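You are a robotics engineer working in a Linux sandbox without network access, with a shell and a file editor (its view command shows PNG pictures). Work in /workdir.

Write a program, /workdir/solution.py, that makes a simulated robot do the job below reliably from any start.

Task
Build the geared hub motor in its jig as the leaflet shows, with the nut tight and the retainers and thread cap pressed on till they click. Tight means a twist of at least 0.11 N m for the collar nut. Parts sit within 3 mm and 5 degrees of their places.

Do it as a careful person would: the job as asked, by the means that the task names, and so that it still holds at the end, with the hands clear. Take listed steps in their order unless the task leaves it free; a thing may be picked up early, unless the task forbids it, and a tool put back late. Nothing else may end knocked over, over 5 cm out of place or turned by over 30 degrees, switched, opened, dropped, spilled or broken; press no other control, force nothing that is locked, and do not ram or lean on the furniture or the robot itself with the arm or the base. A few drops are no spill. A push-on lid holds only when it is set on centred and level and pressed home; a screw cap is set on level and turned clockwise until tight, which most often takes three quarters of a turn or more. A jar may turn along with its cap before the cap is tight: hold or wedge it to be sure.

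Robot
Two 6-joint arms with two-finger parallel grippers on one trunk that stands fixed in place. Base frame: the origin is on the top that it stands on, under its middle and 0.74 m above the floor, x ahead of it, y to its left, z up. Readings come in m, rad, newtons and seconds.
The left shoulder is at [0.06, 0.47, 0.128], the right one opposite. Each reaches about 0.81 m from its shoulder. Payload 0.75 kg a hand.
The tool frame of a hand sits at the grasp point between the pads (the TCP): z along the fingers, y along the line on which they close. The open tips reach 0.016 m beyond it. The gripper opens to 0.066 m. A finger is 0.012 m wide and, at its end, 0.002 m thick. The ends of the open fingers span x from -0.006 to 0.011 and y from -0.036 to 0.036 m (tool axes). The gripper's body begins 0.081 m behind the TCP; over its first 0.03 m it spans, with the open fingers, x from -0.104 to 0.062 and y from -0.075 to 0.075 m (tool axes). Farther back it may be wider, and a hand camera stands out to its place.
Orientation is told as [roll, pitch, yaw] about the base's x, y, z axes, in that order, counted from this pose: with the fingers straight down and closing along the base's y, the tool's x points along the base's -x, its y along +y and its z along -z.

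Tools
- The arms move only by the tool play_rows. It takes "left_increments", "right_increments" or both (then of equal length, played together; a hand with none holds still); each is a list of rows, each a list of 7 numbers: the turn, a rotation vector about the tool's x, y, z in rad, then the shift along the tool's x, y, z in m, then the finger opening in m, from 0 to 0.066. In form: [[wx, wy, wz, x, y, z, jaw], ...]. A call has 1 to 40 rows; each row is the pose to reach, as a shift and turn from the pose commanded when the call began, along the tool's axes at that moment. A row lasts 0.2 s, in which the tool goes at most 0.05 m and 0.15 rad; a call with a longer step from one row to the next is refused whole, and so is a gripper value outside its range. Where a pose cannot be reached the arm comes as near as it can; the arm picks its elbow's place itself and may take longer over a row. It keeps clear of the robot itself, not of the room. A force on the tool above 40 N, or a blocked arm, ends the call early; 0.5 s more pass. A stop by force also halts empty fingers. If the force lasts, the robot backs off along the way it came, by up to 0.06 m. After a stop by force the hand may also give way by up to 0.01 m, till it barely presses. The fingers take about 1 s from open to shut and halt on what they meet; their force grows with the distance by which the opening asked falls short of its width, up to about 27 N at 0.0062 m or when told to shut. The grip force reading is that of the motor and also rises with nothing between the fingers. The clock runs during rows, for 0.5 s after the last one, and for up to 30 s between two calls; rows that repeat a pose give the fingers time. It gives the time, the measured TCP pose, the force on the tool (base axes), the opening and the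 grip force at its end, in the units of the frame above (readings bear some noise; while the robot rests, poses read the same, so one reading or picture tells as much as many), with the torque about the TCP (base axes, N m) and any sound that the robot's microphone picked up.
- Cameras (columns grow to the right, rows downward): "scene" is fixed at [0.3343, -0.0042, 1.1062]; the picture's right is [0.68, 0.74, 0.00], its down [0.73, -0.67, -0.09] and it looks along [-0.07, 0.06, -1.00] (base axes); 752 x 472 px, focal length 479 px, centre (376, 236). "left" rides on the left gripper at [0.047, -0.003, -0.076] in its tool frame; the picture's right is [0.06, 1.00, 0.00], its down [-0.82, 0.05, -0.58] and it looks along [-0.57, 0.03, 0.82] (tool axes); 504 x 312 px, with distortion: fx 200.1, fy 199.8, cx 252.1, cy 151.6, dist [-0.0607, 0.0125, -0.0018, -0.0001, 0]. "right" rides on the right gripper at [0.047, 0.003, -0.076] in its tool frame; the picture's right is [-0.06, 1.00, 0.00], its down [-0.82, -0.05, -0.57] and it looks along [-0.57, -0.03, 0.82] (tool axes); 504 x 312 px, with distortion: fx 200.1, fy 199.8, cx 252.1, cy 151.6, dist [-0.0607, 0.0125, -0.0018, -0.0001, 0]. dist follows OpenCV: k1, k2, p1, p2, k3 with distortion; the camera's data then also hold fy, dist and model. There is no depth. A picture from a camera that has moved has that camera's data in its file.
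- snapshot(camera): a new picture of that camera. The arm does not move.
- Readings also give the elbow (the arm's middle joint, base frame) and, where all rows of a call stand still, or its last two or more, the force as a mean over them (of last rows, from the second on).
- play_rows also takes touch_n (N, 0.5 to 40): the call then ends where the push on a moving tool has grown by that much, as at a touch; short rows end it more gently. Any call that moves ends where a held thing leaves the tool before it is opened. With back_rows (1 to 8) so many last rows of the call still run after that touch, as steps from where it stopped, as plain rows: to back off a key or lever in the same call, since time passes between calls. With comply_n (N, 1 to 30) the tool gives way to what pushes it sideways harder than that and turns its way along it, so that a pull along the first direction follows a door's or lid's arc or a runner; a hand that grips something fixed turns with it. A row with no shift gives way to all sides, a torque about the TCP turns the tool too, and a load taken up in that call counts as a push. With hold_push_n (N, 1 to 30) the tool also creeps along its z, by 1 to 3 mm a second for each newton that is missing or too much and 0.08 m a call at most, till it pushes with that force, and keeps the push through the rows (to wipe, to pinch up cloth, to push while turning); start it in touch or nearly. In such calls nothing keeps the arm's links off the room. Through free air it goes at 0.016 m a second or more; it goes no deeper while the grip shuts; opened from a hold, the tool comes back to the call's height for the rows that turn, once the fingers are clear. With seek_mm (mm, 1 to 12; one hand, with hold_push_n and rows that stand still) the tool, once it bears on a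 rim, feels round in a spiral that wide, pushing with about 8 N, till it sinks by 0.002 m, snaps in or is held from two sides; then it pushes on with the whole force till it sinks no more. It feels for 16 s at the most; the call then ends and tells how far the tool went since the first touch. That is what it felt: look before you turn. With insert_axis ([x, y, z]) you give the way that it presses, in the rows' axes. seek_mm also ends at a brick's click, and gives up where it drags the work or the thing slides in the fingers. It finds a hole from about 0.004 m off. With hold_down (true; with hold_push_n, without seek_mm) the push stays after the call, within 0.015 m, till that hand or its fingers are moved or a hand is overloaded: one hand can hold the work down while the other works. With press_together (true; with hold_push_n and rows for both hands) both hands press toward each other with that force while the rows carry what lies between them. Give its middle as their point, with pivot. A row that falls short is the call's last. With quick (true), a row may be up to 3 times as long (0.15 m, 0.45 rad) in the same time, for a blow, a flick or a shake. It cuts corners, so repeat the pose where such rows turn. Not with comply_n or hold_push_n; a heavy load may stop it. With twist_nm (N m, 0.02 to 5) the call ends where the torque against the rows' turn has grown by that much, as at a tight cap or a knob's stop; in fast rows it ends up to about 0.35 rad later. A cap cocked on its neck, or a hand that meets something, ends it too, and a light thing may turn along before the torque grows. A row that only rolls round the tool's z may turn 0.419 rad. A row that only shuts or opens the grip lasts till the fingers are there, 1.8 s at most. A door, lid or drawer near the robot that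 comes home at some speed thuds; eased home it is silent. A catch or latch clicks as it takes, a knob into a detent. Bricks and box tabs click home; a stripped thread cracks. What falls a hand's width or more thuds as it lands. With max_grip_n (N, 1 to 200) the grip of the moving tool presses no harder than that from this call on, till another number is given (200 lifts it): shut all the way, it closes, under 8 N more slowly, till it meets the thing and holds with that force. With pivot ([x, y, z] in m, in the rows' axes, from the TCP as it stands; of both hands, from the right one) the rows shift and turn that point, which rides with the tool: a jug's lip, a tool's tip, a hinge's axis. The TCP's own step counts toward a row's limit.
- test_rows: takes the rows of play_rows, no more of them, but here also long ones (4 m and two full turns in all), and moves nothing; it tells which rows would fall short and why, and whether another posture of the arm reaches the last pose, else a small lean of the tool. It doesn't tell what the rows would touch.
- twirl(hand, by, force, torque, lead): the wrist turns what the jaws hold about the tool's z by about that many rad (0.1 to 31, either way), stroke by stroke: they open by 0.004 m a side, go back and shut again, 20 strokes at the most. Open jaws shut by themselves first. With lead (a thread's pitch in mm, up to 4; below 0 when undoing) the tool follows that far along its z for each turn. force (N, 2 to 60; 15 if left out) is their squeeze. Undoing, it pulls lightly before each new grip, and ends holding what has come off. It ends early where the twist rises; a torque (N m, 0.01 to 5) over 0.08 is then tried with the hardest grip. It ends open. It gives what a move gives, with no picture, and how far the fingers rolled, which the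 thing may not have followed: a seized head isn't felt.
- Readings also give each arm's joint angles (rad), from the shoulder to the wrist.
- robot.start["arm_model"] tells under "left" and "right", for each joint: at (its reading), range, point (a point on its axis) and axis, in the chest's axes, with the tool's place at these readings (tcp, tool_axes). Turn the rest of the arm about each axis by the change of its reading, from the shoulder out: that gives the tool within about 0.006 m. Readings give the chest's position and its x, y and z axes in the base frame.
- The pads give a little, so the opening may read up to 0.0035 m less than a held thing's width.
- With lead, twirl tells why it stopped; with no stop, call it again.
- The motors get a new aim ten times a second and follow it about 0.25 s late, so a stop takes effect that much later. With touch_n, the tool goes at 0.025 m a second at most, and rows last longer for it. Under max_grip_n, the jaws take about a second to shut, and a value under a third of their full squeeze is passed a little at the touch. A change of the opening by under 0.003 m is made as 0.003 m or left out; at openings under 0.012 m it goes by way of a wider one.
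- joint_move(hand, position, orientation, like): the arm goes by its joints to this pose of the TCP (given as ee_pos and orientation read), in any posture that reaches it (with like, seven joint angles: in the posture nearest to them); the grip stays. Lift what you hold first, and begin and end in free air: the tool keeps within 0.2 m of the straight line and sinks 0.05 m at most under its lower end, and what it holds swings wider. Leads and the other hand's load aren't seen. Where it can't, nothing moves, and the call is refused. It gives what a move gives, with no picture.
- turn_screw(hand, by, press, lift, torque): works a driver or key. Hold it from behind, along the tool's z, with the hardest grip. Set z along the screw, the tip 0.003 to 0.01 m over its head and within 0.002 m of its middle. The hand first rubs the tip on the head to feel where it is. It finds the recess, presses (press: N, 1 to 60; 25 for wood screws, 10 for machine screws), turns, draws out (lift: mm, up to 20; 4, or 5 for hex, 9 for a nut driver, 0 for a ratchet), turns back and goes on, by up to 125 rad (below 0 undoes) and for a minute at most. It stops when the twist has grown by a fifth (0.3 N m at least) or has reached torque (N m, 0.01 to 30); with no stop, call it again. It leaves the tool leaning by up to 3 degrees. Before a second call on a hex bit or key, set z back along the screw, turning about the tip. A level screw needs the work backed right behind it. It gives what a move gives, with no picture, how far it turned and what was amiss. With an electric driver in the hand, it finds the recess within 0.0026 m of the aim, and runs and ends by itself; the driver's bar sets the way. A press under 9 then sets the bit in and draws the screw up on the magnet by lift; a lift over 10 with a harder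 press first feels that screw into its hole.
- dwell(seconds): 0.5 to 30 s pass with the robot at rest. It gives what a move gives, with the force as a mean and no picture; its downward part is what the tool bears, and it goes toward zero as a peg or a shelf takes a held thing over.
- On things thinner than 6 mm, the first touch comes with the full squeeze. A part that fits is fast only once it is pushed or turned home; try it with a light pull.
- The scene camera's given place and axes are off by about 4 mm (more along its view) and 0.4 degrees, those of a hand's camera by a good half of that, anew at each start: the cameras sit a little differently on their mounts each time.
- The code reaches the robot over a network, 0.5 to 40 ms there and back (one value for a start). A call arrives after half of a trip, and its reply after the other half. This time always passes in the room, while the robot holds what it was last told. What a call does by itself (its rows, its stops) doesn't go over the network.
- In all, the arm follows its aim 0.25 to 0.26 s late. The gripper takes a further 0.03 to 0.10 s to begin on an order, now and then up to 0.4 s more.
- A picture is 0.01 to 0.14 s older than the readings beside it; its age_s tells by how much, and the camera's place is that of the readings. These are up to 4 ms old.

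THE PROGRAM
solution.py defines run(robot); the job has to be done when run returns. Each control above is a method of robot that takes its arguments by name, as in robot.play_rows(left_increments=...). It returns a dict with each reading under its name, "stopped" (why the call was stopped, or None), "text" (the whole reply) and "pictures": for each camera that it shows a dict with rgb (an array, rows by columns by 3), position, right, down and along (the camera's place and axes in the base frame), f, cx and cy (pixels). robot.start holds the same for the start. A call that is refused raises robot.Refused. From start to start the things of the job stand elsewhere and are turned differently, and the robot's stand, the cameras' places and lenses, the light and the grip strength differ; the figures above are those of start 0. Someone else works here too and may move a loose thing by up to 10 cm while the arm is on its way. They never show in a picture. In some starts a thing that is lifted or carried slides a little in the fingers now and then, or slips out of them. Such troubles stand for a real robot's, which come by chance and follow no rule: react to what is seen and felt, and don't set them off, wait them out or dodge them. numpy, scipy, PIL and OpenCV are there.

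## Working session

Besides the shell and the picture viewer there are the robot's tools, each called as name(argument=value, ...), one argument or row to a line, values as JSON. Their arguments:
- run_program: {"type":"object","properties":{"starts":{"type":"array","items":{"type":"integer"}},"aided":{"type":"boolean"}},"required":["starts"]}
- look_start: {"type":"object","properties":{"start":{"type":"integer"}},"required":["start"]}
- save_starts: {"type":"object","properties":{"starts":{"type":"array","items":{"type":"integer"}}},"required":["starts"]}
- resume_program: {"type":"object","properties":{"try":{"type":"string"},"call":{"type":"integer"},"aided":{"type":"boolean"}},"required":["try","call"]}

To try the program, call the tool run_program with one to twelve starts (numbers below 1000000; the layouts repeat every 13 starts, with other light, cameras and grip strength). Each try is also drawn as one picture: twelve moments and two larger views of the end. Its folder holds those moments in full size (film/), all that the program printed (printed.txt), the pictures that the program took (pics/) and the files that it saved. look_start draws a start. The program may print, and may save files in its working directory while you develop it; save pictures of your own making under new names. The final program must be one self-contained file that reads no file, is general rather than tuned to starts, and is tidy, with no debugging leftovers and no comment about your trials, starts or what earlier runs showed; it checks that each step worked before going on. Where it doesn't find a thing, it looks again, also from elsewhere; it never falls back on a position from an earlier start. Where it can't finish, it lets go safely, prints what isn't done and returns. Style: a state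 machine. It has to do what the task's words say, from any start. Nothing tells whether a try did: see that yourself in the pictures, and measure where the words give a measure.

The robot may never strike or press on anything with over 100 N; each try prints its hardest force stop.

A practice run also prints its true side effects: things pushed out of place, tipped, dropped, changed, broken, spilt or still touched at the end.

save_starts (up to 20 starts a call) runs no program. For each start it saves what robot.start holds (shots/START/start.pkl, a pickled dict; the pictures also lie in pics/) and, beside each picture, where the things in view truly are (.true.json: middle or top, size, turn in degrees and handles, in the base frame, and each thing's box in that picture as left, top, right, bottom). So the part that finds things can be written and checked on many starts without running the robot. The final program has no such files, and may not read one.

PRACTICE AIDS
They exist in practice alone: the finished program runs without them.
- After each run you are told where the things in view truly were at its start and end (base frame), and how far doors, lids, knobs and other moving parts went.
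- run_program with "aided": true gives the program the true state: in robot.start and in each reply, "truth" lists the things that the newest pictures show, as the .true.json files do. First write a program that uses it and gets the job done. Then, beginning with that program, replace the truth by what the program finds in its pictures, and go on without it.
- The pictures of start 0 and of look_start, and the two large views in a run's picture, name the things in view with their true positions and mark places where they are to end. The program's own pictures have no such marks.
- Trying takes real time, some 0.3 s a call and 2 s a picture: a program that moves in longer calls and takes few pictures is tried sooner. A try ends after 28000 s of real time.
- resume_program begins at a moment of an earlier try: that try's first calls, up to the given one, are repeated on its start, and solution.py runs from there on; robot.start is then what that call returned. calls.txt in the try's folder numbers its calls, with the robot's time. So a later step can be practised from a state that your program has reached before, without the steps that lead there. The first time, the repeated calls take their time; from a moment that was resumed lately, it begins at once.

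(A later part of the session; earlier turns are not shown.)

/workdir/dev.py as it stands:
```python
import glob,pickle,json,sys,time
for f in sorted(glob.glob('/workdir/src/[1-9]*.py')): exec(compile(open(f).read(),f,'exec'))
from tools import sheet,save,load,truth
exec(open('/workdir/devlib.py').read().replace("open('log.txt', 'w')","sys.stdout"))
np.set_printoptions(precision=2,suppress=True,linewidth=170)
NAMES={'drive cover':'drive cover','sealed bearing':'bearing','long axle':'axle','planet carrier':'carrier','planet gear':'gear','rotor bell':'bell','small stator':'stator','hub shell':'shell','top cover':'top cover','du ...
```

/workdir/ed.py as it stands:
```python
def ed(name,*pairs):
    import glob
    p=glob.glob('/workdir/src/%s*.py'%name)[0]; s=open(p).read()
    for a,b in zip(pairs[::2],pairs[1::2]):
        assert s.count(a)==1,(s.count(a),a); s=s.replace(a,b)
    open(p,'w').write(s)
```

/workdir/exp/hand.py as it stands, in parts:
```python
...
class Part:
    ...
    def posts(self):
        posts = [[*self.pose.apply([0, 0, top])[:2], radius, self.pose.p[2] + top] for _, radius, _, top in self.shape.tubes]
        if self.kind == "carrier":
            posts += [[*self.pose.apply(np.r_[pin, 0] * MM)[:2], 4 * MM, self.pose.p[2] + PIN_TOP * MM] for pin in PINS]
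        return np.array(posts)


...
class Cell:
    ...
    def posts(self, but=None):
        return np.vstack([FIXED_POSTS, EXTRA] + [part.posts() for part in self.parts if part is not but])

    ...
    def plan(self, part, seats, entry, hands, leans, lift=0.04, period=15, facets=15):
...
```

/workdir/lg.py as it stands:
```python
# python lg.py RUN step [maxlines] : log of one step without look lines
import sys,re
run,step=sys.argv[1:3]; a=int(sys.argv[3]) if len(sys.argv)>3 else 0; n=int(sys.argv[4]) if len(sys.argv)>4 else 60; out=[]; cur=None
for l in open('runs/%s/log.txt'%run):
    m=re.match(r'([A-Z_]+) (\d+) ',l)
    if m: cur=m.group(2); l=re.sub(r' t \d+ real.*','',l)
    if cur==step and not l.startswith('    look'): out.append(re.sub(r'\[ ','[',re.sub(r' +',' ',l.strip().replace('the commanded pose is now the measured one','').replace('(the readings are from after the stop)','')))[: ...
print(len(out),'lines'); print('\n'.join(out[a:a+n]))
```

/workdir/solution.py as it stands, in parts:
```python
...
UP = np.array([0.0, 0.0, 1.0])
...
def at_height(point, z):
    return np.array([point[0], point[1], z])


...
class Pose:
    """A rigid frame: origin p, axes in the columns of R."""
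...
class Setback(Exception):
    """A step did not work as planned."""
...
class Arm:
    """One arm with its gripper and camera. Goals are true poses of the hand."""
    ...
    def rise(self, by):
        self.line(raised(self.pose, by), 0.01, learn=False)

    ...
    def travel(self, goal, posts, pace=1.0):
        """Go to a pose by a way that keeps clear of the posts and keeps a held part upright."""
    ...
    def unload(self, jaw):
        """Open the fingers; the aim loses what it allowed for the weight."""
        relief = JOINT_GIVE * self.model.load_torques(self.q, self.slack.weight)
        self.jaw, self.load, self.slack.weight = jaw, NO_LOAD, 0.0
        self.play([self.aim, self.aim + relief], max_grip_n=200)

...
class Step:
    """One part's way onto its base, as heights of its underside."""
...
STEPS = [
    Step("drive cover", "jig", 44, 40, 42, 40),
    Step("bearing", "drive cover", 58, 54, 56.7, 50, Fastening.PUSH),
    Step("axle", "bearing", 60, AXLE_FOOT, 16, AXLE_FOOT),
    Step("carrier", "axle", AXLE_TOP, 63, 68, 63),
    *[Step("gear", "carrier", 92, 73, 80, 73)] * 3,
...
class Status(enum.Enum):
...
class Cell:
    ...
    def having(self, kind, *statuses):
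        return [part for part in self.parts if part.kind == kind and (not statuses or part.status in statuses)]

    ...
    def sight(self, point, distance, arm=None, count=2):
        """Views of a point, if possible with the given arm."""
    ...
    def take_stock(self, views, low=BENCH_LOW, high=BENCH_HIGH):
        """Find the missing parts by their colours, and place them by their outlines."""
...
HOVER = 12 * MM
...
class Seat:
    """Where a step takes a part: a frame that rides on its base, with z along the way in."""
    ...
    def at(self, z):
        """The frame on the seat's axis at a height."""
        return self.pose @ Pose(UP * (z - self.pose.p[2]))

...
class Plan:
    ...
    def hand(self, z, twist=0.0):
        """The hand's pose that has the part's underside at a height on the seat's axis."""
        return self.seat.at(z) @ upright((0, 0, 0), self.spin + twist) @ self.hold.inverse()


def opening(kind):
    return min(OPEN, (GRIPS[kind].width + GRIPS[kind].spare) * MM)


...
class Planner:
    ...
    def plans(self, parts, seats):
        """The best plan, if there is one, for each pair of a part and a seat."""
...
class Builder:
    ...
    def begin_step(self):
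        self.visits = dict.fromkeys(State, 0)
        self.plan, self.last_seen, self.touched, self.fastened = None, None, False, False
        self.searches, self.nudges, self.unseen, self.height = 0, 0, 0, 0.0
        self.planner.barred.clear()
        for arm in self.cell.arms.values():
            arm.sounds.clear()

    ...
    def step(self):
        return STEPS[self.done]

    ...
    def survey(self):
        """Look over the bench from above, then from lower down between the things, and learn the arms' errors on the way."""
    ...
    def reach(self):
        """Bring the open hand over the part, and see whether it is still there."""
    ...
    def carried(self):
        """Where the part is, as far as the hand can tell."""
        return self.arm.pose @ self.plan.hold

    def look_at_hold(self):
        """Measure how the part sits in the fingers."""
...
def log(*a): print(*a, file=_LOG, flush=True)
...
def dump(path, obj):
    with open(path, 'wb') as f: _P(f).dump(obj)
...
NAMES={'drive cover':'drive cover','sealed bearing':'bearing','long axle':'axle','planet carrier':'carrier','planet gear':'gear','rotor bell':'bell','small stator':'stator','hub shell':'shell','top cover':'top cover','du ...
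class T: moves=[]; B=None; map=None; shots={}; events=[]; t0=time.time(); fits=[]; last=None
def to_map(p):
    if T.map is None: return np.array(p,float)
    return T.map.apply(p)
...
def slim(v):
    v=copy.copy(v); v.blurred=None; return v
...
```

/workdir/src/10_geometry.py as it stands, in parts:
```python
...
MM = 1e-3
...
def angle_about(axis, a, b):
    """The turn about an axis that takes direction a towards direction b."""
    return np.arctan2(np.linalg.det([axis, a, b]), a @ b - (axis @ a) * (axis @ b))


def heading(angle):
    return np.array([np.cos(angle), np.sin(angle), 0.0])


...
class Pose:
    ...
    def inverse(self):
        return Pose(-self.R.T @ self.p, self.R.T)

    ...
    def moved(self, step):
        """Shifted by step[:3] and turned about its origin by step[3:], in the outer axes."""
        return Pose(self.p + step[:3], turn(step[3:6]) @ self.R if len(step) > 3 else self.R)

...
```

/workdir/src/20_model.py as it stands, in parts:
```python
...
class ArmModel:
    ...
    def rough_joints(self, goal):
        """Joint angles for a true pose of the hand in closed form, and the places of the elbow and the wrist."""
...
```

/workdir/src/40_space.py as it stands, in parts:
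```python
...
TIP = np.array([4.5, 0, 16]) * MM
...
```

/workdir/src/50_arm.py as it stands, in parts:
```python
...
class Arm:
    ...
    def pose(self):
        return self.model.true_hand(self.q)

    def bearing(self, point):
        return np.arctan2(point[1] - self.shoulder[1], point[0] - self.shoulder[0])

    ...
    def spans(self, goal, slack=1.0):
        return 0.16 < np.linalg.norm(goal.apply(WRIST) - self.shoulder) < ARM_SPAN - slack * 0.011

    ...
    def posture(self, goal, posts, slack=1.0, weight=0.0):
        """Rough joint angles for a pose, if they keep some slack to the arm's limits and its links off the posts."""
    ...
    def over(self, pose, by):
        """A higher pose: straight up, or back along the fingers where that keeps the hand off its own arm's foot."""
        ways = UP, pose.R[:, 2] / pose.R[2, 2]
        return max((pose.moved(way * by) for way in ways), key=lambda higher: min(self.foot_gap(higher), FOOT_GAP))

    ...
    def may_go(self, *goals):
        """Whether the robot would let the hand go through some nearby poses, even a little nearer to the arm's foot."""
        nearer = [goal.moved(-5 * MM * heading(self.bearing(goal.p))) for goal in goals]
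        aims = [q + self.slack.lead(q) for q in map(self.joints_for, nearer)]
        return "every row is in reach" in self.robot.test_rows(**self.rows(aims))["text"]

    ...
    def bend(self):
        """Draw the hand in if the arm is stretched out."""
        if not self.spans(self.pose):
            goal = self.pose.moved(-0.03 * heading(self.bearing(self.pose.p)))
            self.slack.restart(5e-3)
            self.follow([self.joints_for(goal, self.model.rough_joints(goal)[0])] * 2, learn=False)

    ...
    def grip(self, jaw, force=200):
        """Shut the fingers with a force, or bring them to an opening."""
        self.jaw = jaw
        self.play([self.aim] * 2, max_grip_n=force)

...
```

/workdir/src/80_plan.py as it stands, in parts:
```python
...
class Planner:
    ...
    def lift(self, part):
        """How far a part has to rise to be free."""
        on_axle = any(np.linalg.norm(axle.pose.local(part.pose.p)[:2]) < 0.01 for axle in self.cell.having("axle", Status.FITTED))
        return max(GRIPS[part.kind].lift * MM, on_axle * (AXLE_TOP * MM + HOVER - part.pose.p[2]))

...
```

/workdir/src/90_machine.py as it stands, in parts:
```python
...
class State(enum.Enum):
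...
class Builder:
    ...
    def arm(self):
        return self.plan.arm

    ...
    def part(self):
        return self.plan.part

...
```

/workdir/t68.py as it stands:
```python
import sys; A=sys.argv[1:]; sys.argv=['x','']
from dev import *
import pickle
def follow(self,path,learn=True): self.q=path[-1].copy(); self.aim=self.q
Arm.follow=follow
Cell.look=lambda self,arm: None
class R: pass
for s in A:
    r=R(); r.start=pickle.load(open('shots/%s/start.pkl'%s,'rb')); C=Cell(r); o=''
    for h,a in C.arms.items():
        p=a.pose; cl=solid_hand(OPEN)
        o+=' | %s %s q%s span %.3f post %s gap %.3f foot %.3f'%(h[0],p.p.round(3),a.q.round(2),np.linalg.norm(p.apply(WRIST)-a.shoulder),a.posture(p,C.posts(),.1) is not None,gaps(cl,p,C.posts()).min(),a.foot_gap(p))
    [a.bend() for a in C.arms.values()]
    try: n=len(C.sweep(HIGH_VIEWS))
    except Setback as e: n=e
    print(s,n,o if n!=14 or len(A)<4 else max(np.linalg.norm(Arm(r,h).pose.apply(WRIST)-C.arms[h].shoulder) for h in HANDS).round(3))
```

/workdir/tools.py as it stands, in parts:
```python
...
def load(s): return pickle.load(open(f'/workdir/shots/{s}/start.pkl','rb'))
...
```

```bash
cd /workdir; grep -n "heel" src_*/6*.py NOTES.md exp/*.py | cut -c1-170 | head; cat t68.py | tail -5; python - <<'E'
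import sys; sys.argv=['x','']
exec(open('t68.py').read().split('for s in A')[0])
r=R(); r.start=pickle.load(open('shots/48/start.pkl','rb')); C=Cell(r); a=C.arms['left']; print(a.spans(a.pose)); a.bend(); print(a.q,a.pose.p,a.spans(a.pose),a.model.rough_joints(a.pose)[0],a.model.limits.T,a.posture(a.pose,C.posts(),.1))
E
```

```text
src_044/60_job.py:14:    heel: float = 0             # by which the part sits behind the middle of the fingertips
src_044/60_job.py:36:    "nut": Grip(20.2, 4, heel=3, facets=60, prod=16),
src_047/60_job.py:14:    heel: float = 0             # by which the part sits behind the middle of the fingertips
src_047/60_job.py:36:    "nut": Grip(20.2, 4, heel=3, facets=60, prod=16),
src_048/60_job.py:15:    heel: float = 0             # by which the part sits behind the middle of the fingertips
src_048/60_job.py:37:    "nut": Grip(20.2, 4, heel=3, facets=60, prod=16),
src_050/60_job.py:15:    heel: float = 0             # by which the part sits behind the middle of the fingertips
src_050/60_job.py:38:    "nut": Grip(20.2, 4, heel=3, facets=60, prod=16),
src_052/60_job.py:15:    heel: float = 0             # by which the part sits behind the middle of the fingertips
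src_052/60_job.py:38:    "nut": Grip(20.2, 4, heel=3, facets=60, prod=16),
        o+=' | %s %s q%s span %.3f post %s gap %.3f foot %.3f'%(h[0],p.p.round(3),a.q.round(2),np.linalg.norm(p.apply(WRIST)-a.shoulder),a.posture(p,C.posts(),.1) is not None,gaps(cl,p,C.posts()).min(),a.foot_gap(p))
    [a.bend() for a in C.arms.values()]
    try: n=len(C.sweep(HIGH_VIEWS))
    except Setback as e: n=e
    print(s,n,o if n!=14 or len(A)<4 else max(np.linalg.norm(Arm(r,h).pose.apply(WRIST)-C.arms[h].shoulder) for h in HANDS).round(3))
False
[ 0.98  1.14 -0.4   0.    2.42  0.98] [0.33 0.06 0.22] True [ 0.98  1.14 -0.4   0.    2.42  0.98] [[-3.05 -1.82  0.03 -3.05 -1.83 -3.05]
 [ 3.05  1.22  3.11  3.05  2.2   3.05]] None
```

```bash
cd /workdir; python - <<'E'
from ed import ed
ed('20','''        before = angle_about(axes[2], upper, fore)
        turns[2] = np.sign(before) * bend - before
''','''        turns[2] = bend - angle_about(axes[2], upper, fore)
''')
ed('60','''    heel: float = 0             # by which the part sits behind the middle of the fingertips
''','','heel=3, ','')
ed('80',', TIP - [grip.heel * MM, 0, 0])',')')
ed('50','nearer = [goal.moved(-5 * MM','nearer = [goal.moved(-4 * MM')
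ed('90','''        if not arm.may_go(*(self.over(self.plan.grasp, by) for by in np.linspace(self.planner.lift(part), 0, 5))):
            self.planner.barred += [self.plan.grasp] * 2
            return State.CHOOSE
        return State.GRASP
''','''        for further in (0, 2 * MM, 4 * MM):
            grasp = self.plan.grasp.moved(further * heading(arm.bearing(part.pose.p)))
            if arm.may_go(*(self.over(grasp, by) for by in np.linspace(self.planner.lift(part), 0, 5))):
                self.plan.hold = grasp.inverse() @ part.stand
                return State.GRASP
        self.planner.barred += [self.plan.grasp] * 2
        return State.CHOOSE
''')
E
python t68.py $(ls shots) | awk '{printf "%s:%s ", $1,$2}'; echo; python lg.py 052_start49 9 | cut -c1-140 | sed -n 8,75p; sed -n 1,115p src/10_geometry.py
```

```text
0:14 1:14 10:14 1001:14 1002:14 1003:14 1004:14 1005:14 1006:14 1007:14 1008:14 1009:14 1010:14 1011:14 1012:14 1013:14 1023:14 1036:14 1049:14 1062:14 1075:14 11:14 12:14 2:14 22:14 3:14 35:14 4:14 48:14 5:14 6:14 7:14 8:14 9:14 
417 tip [-0.1 0. 4.3] F [0.1 -0.1 1.2] T -0.03 w 28.0
418 tip [-0.3 -0.5 2.4] F [-0.9 -3.5 -0.4] T 0.00 w 13.1
fit retainer s0.85 n45 at [307.2 34.3 0. ] d [0.1 0.2 0. ] [0. 0. 0.] tilt 0.0 ERR [162. 24.3 -85.5] tilt 0
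420 tip [-0.5 -1.2 42.2] F [-0.5 0.8 -2.3] T 0.00 w 13.1
CARRY 9 retainer call 420
fit retainer s0.94 n44 at [307.2 33.6 40.1] d [-0. 0. 0.2] [0.6 -0.2 0. ] tilt 0.6 ERR [162.1 23.6 -45.4] tilt 0
fit retainer s0.55 n47 at [308.4 35.5 38.1] d [1.1 1.9 2.3] [4.4 -2.6 -0. ] tilt 5.0 ERR [163.1 25.1 -47.4] tilt 0
ALIGN 9 retainer call 423
fit retainer s0.86 n46 at [164.9 -40.1 102.8] d [-0.1 -1. -1.1] [-2.1 0.3 0. ] tilt 1.2 ERR [19.8 -50. 17.3] tilt 0
fit retainer s0.86 n47 at [165.3 -38.2 101.1] d [0.2 0.9 1.2] [0.2 0. -0. ] tilt 1.2 ERR [20.1 -48.3 15.6] tilt 0
425 part [-0.1 0.1 95.5] tilt 0.2 F [1.1 3.2 -0.7] T -0.01 w 13.1
INSERT 9 retainer call 425
426 part [-0.2 -0.5 93. ] tilt 0.2 F [-0.1 0.3 1.5] T -0.03 w 13.1
427 part [-0.2 -0.4 91.7] tilt 0.1 F [-0.9 -1.7 4.2] T 0.04 w 13.1
428 part [-0.9 -0.4 90.9] tilt 0.3 F [-1.8 -4.9 6.4] T 0.01 w 13.1
429 part [-0.5 -0.3 90.4] tilt 0.2 F [-2.2 -4.2 5.4] T 0.02 w 13.1
430 part [-0.3 -0.3 89.9] tilt 0.2 F [-0.3 -3.1 6.8] T -0.01 w 13.1
431 part [-1.4 -0.3 98.5] tilt 0.2 F [-0.7 0.1 -2.9] T -0.01 w 13.1
ALIGN 9 retainer call 431
fit retainer s0.74 n46 at [164.9 -37.8 98.6] d [-0. -0.3 -0.2] [-3.4 0.5 0. ] tilt 2.1 ERR [19.8 -47.6 13.1] tilt 0
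fit retainer s0.79 n45 at [165.2 -35.3 96.8] d [0.3 2.2 2. ] [4. -0.5 0. ] tilt 5.4 ERR [20. -45.7 11.3] tilt 0
fit retainer s0.88 n46 at [164.8 -38.6 99.2] d [-0.1 -1.1 0.4] [-6.9 1.1 -0. ] tilt 5.6 ERR [19.7 -48.1 13.6] tilt 0
fit carrier s0.67 n236 at [168.6 -7.5 63. ] d [-0.5 1. 0. ] [-0. 0. 0.8] tilt 1.1 ERR [0.3 -0. -0. ] tilt 0
fit carrier s0.66 n237 at [168.7 -7.5 63. ] d [-0.5 1. 0. ] [0. 0.2 -5.3] tilt 1.1 ERR [0.4 -0. -0. ] tilt 0
433 part [-1.1 -0.8 98.6] tilt 0.4 F [0.6 3.8 -0.5] T 0.03 w 13.1
ALIGN 9 retainer call 433
fit retainer s0.71 n46 at [164.5 -36.4 98.5] d [0. 0.1 0. ] [0. -0. -0.] tilt 1.0 ERR [19.4 -46.5 13. ] tilt 0
fit retainer s0.18 n58 at [164.5 -36.6 88.7] d [0. -0. 0.3] [-2.1 0.2 -0. ] tilt 1.2 ERR [19.4 -46.4 3.2] tilt 0
fit retainer s0.71 n46 at [164.6 -35.2 97.8] d [0.2 1.3 -0.7] [0.6 -0. -0. ] tilt 1.6 ERR [19.5 -45.3 12.3] tilt 0
fit carrier s0.58 n258 at [168.6 -7.7 63. ] d [-0. -0.2 0. ] [-0. 0. 0.4] tilt 1.1 ERR [0.3 -0.3 -0. ] tilt 0
fit carrier s0.58 n258 at [168.6 -7.7 63. ] d [-0. -0.2 0. ] [0. -0. -5.5] tilt 1.1 ERR [0.3 -0.3 -0. ] tilt 0
435 part [-1.3 -0.7 92.5] tilt 0.3 F [-0.5 0.5 2.4] T 0.00 w 13.1
436 part [-0.8 -0.8 92.3] tilt 0.2 F [-1.1 -1.6 1.9] T -0.02 w 13.1
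437 part [-0.8 -0.8 92.6] tilt 0.2 F [-0.8 -1.6 1.6] T -0.01 w 13.1
438 part [-0.5 -0.7 92.5] tilt 0.3 F [-0.2 -0.1 1.3] T 0.01 w 13.1
439 part [-0.1 -0.2 92.2] tilt 0.3 F [-0.3 0. -0.1] T 0.05 w 13.1
INSERT 9 retainer call 439
440 part [-0.4 -0. 90.6] tilt 0.3 F [-1. -1.4 7.7] T 0.03 w 13.1
441 part [-0.2 0.1 90.2] tilt 0.3 F [-1.2 -3.4 6.6] T 0.00 w 13.0
442 part [-0.5 0.1 90. ] tilt 0.2 F [-1.6 -4.4 7.1] T 0.02 w 13.1
443 part [-0.7 0.7 99.2] tilt 0.2 F [0.1 0.4 -2.9] T -0.02 w 13.0
ALIGN 9 retainer call 443
fit retainer s0.67 n45 at [165.9 -38. 99.4] d [-0.1 -0.5 0.1] [-7.6 1. -0. ] tilt 6.4 ERR [20.9 -47.5 13.9] tilt 0
fit retainer s0.31 n44 at [166.2 -35.7 97.6] d [0.2 1.7 2.2] [4.6 -0.5 -0. ] tilt 6.0 ERR [21. -46.2 12. ] tilt 0
fit retainer s0.68 n45 at [165.9 -37.7 99.2] d [-0. -0.3 -0.1] [-8.9 1.1 -0. ] tilt 7.7 ERR [20.9 -47.1 13.7] tilt 0
fit carrier s0.58 n258 at [168.4 -7.4 63. ] d [-0.2 0.3 0. ] [0. -0. 0.4] tilt 1.1 ERR [0.1 -0. -0. ] tilt 0
fit carrier s0.57 n257 at [168.4 -7.4 63. ] d [-0.2 0.3 0. ] [0. 0. -5.5] tilt 1.1 ERR [0.1 0. -0. ] tilt 0
445 part [-0.4 2.9 99.9] tilt 0.1 F [1.6 3.7 -0.1] T 0.05 w 13.0
ALIGN 9 retainer call 445
fit retainer s0.70 n45 at [167.9 -37.9 99.7] d [0. -0.2 -0. ] [-1.2 -0. -0. ] tilt 0.2 ERR [22.8 -47.8 14.2] tilt 0
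fit retainer s0.07 n59 at [168. -37.6 89.8] d [-0. 0. 0.1] [-0.2 -0. 0. ] tilt 0.9 ERR [22.8 -47.7 4.3] tilt 0
fit retainer s0.70 n44 at [167.9 -38.8 100.1] d [-0. -1.1 0.4] [-1.7 0.1 -0. ] tilt 0.7 ERR [22.8 -48.7 14.6] tilt 0
fit carrier s0.47 n285 at [168.6 -7.2 63. ] d [0.2 0.3 0. ] [-0. 0. -0.8] tilt 1.1 ERR [0.3 0.3 -0. ] tilt 0
fit carrier s0.48 n291 at [169.2 -7.2 63. ] d [0.8 0.3 0. ] [0. 0. 3.9] tilt 1.1 ERR [0.9 0.2 -0. ] tilt 0
import copy
import enum
import functools
import itertools
from dataclasses import dataclass

import cv2
import numpy as np
from scipy.spatial.transform import Rotation

MM = 1e-3
DEG = np.pi / 180
UP = np.array([0.0, 0.0, 1.0])
HANDS = ("left", "right")
JOINTS = [0, 1, 3, 4, 5, 6]
FINGERS_DOWN = np.diag([-1.0, 1.0, -1.0])


# ---------------------------------------------------------------- geometry

def turn(vector):
    """Rotation matrix of a rotation vector."""
    return cv2.Rodrigues(np.asarray(vector, float).reshape(3, 1))[0]


def turn_of(matrix):
    """Rotation vector of a rotation matrix."""
    return Rotation.from_matrix(matrix).as_rotvec()


def unit(vector):
    return vector / np.linalg.norm(vector, axis=-1, keepdims=True)


def wrap(angle, period=2 * np.pi):
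    return (angle + period / 2) % period - period / 2


def angle_about(axis, a, b):
    """The turn about an axis that takes direction a towards direction b."""
    return np.arctan2(np.linalg.det([axis, a, b]), a @ b - (axis @ a) * (axis @ b))


def heading(angle):
    return np.array([np.cos(angle), np.sin(angle), 0.0])


def at_height(point, z):
    return np.array([point[0], point[1], z])


def attitude(azimuth, lean=0.0, roll=0.0):
    """Tool axes with the camera facing azimuth; a positive lean tips the fingers that way."""
    return turn(UP * azimuth) @ turn([roll, 0, 0]) @ turn([0, -lean, 0]) @ FINGERS_DOWN


def azimuth_of(pose):
    return np.arctan2(pose.R[1, 1], pose.R[0, 1]) - np.pi / 2


def yaw_of(pose):
    return np.arctan2(pose.R[1, 0], pose.R[0, 0])


def tilt_of(pose):
    return np.arccos(np.clip(pose.R[2, 2], -1, 1))


def upright(point, yaw=0.0):
    return Pose(point, turn(UP * yaw))


def raised(pose, by):
    return pose.moved(UP * by)


class Pose:
    """A rigid frame: origin p, axes in the columns of R."""

    def __init__(self, p=(0, 0, 0), R=None):
        self.p = np.array(p, float)
        self.R = np.eye(3) if R is None else np.array(R, float)

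    def __matmul__(self, other):
        return Pose(self.p + self.R @ other.p, self.R @ other.R)

    def squared(self):
        """The same pose with its axes set at right angles again."""
        left, _, right = np.linalg.svd(self.R)
        return Pose(self.p, left @ right)

    def inverse(self):
        return Pose(-self.R.T @ self.p, self.R.T)

    def apply(self, points):
        return np.asarray(points) @ self.R.T + self.p

    def local(self, points):
        return (np.asarray(points) - self.p) @ self.R

    def moved(self, step):
        """Shifted by step[:3] and turned about its origin by step[3:], in the outer axes."""
        return Pose(self.p + step[:3], turn(step[3:6]) @ self.R if len(step) > 3 else self.R)

    def minus(self, other):
        """The step that takes the other pose to this one."""
        return np.r_[self.p - other.p, turn_of(self.R @ other.R.T)]


def slopes(function, size, step=1e-5):
    """Value and Jacobian of a vector function at zero."""
    value = function(np.zeros(size))
    return value, np.stack([(function(e * step) - value) / step for e in np.eye(size)], -1)
```

```bash
cd /workdir; cat build.py; cat > exp/drop.py <<'E'
def EXPERIMENT(B):
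    B.visits[State.SURVEY]=1; B.survey(); C=B.cell; rng=np.random.default_rng(int(abs(B.robot.start['left_ee_pos'][1])*1e4)); R=[]
    _rows=Arm.rows; cut={}
    def rows(self,aims):
        r=_rows(self,aims)
        if 'k' in cut:
            for row in r[self.hand+'_increments'][-3:]: row[6]=min(.066,cut['k'])
        return r
    Arm.rows=rows; _follow=Arm.follow
    small=['retainer','retainer','retainer','nut','cap','spacer','seal','washer','bearing','gear','gear']; rng.shuffle(small)
    for kind in small+list(rng.permutation(['stator','carrier','top cover'])[:1])+['bell','axle']:
        try:
            B.done=max(i for i,s in enumerate(STEPS) if s.kind==kind); B.begin_step(); B.visits[State.CHOOSE]=2
            part=[p for p in C.having(kind,Status.LOOSE) if not getattr(p,'used',0)][0]; jig=C.having('jig')[0]; z=B.step.entry
            seat=Seat(Step(kind,'bench',z,z,z,z),jig,Pose(UP*z*MM)); B.plan=B.planner.plans([part],[seat]).get((0,0))
            if B.plan is None: log('NOPLAN',kind); continue
            B.state=State.REACH
            if B.reach() is not State.GRASP: continue
            B.state=State.GRASP; B.grasp(); B.state=State.CARRY; B.look_at_hold(); arm=B.arm; share=rng.uniform(.25,.85) if kind not in('bell','axle') or rng.random()<.5 else 0
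            def follow(self,path,learn=True):
                Arm.follow=_follow; cut['k']=self.width+.006
                try: _follow(self,path[:max(int(len(path)*share),1)+2][:38] if share else [self.q]*3,False)
                finally: cut.clear()
                raise Setback('dropped')
            Arm.follow=follow
            try: arm.travel(B.plan.hand(z*MM+HOVER),C.posts(),.7)
            except Setback as e: log('  ',e)
            Arm.follow=_follow; part.pose=B.carried(); at=part.pose.p.copy()
            for _ in range(2):
                try: arm.unload(opening(kind)); arm.rise(.03); break
                except Setback: pass
            C.parts.remove(part); before=list(C.parts); B.state=State.SURVEY
            views=C.sight(at_height(at,0),.27,count=3); C.take_stock(views,at[:2]-.16,at[:2]+.16)
            new=[p for p in C.parts if p not in before and p.kind==kind]
            for p in C.parts:
                if p not in before: p.used=1
            known=[p.pose.p[:2] for p in before if p.kind==kind]+[r['truth']['centre'][:2] for r in R if r['kind']==kind and r['truth']]
            ts=[dict(t,centre=to_map(t['centre'])) for v in views for t in v.truth or [] if NAMES.get(t['name'])==kind]
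            ts=[t for t in ts if all(np.linalg.norm(t['centre'][:2]-k)>.006 for k in known)]; t=ts[0] if ts else None; close=[]
            if t and (t['tilt']>3 or not new):
                try: close=C.sight(t['centre'],.15,count=2)
                except Setback: pass
            log('DROP',kind,'from',np.round(at*1e3),'->',t and (np.round(t['centre']*1e3),t['tilt']),'found',[np.round(p.pose.p*1e3) for p in new])
            pack=[]
            for v in views+close:
                w=slim(v); w.rgb=cv2.imencode('.png',v.rgb)[1]; w.covered=cv2.imencode('.png',v.covered)[1]; w.stains=w.looks=None; pack.append(w)
            R.append(dict(kind=kind,at=at,truth=t,found=[p.pose for p in new],views=pack,parts=copy.deepcopy(before),rests=C.rests,fixed=C.fixed)); dump('drops.pkl',R)
        except (Setback,IndexError) as e:
            log('SKIP',kind,e); Arm.follow=_follow
            for a in C.arms.values():
                try:
                    if a.jaw==0: a.unload(.04); a.rise(.04)
                except Setback: pass
    T.events.clear()
E
python build.py dev exp/drop.py; tail -5 solution.py | cut -c1-80; grep -n "^def EXPERIMENT\|EXPERIMENT=None" solution.py
```

```text
import sys,glob
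src=''.join(open(p).read() for p in sorted(glob.glob('/workdir/src/[1-9]*.py')))
if len(sys.argv)>1: src+=open('/workdir/devlib.py').read()+open('/workdir/exp/trace.py').read()+'\n'+'\n'.join(open(a).read() if a.endswith('.py') else a for a in sys.argv[2:])+'\n'
compile(src,'solution.py','exec'); open('/workdir/solution.py','w').write(src); print(len(src.splitlines()),'lines')
2543 lines
                try:
                    if a.jaw==0: a.unload(.04); a.rise(.04)
                except Setback: pass
    T.events.clear()

2476:RESUME=None; UNTIL=99; EXPERIMENT=None
2489:def EXPERIMENT(B):
```

```bash
cd /workdir && ls && cat exp/drop.py && wc -l src/* solution.py && cat build.py
```

```text
build.py
cam.py
dev.py
devlib.py
ed.py
ev.py
exp
fing.py
fing2.py
fit1.py
hf.py
kin.py
lg.py
lib0.py
mv.py
pics
prof.py
prof2.py
prof3.py
refine.py
rf.py
runs
setshape.py
sfm.py
shots
solution.py
src
src_044
src_047
src_048
src_050
src_052
src_old
start0
t1.py
t10.py
t11.py
t12.py
t13.py
t14.py
t15.py
t16.py
t17.py
t18.py
t19.py
t2.py
t20.py
t21.py
t22.py
t23.py
t24.py
t25.py
t26.py
t27.py
t28.py
t29.py
t3.py
t30.py
t31.py
t32.py
t33.py
t34.py
t35.py
t36.py
t37.py
t38.py
t39.py
t4.py
t40.py
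t41.py
t42.py
t43.py
t44.py
t45.py
t46.py
t47.py
t48.py
t49.py
t5.py
t50.py
t51.py
t52.py
t53.py
t54.py
t55.py
t56.py
t57.py
t57b.py
t58.py
t59.py
t6.py
t60.py
t61.py
t62.py
t63.py
t64.py
t65.py
t66.py
t67.py
t68.py
t7.py
t8.py
t9.py
tf.py
tools.py
tp.py
v
def EXPERIMENT(B):
    B.visits[State.SURVEY]=1; B.survey(); C=B.cell; rng=np.random.default_rng(int(abs(B.robot.start['left_ee_pos'][1])*1e4)); R=[]
    _rows=Arm.rows; cut={}
    def rows(self,aims):
        r=_rows(self,aims)
        if 'k' in cut:
            for row in r[self.hand+'_increments'][-3:]: row[6]=min(.066,cut['k'])
        return r
    Arm.rows=rows; _follow=Arm.follow
    small=['retainer','retainer','retainer','nut','cap','spacer','seal','washer','bearing','gear','gear']; rng.shuffle(small)
    for kind in small+list(rng.permutation(['stator','carrier','top cover'])[:1])+['bell','axle']:
        try:
            B.done=max(i for i,s in enumerate(STEPS) if s.kind==kind); B.begin_step(); B.visits[State.CHOOSE]=2
            part=[p for p in C.having(kind,Status.LOOSE) if not getattr(p,'used',0)][0]; jig=C.having('jig')[0]; z=B.step.entry
            seat=Seat(Step(kind,'bench',z,z,z,z),jig,Pose(UP*z*MM)); B.plan=B.planner.plans([part],[seat]).get((0,0))
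            if B.plan is None: log('NOPLAN',kind); continue
            B.state=State.REACH
            if B.reach() is not State.GRASP: continue
            B.state=State.GRASP; B.grasp(); B.state=State.CARRY; B.look_at_hold(); arm=B.arm; share=rng.uniform(.25,.85) if kind not in('bell','axle') or rng.random()<.5 else 0
            def follow(self,path,learn=True):
                Arm.follow=_follow; cut['k']=self.width+.006
                try: _follow(self,path[:max(int(len(path)*share),1)+2][:38] if share else [self.q]*3,False)
                finally: cut.clear()
                raise Setback('dropped')
            Arm.follow=follow
            try: arm.travel(B.plan.hand(z*MM+HOVER),C.posts(),.7)
            except Setback as e: log('  ',e)
            Arm.follow=_follow; part.pose=B.carried(); at=part.pose.p.copy()
            for _ in range(2):
                try: arm.unload(opening(kind)); arm.rise(.03); break
                except Setback: pass
            C.parts.remove(part); before=list(C.parts); B.state=State.SURVEY
            views=C.sight(at_height(at,0),.27,count=3); C.take_stock(views,at[:2]-.16,at[:2]+.16)
            new=[p for p in C.parts if p not in before and p.kind==kind]
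            for p in C.parts:
                if p not in before: p.used=1
            known=[p.pose.p[:2] for p in before if p.kind==kind]+[r['truth']['centre'][:2] for r in R if r['kind']==kind and r['truth']]
            ts=[dict(t,centre=to_map(t['centre'])) for v in views for t in v.truth or [] if NAMES.get(t['name'])==kind]
            ts=[t for t in ts if all(np.linalg.norm(t['centre'][:2]-k)>.006 for k in known)]; t=ts[0] if ts else None; close=[]
            if t and (t['tilt']>3 or not new):
                try: close=C.sight(t['centre'],.15,count=2)
                except Setback: pass
            log('DROP',kind,'from',np.round(at*1e3),'->',t and (np.round(t['centre']*1e3),t['tilt']),'found',[np.round(p.pose.p*1e3) for p in new])
            pack=[]
            for v in views+close:
                w=slim(v); w.rgb=cv2.imencode('.png',v.rgb)[1]; w.covered=cv2.imencode('.png',v.covered)[1]; w.stains=w.looks=None; pack.append(w)
            R.append(dict(kind=kind,at=at,truth=t,found=[p.pose for p in new],views=pack,parts=copy.deepcopy(before),rests=C.rests,fixed=C.fixed)); dump('drops.pkl',R)
        except (Setback,IndexError) as e:
            log('SKIP',kind,e); Arm.follow=_follow
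            for a in C.arms.values():
                try:
                    if a.jaw==0: a.unload(.04); a.rise(.04)
                except Setback: pass
    T.events.clear()
   175 src/10_geometry.py
   243 src/20_model.py
   175 src/30_edges.py
   104 src/35_shapes.py
   106 src/37_find.py
    96 src/40_space.py
   378 src/50_arm.py
   153 src/60_job.py
   247 src/70_cell.py
   210 src/80_plan.py
   457 src/90_machine.py
  2543 solution.py
  4887 total
import sys,glob
src=''.join(open(p).read() for p in sorted(glob.glob('/workdir/src/[1-9]*.py')))
if len(sys.argv)>1: src+=open('/workdir/devlib.py').read()+open('/workdir/exp/trace.py').read()+'\n'+'\n'.join(open(a).read() if a.endswith('.py') else a for a in sys.argv[2:])+'\n'
compile(src,'solution.py','exec'); open('/workdir/solution.py','w').write(src); print(len(src.splitlines()),'lines')
```

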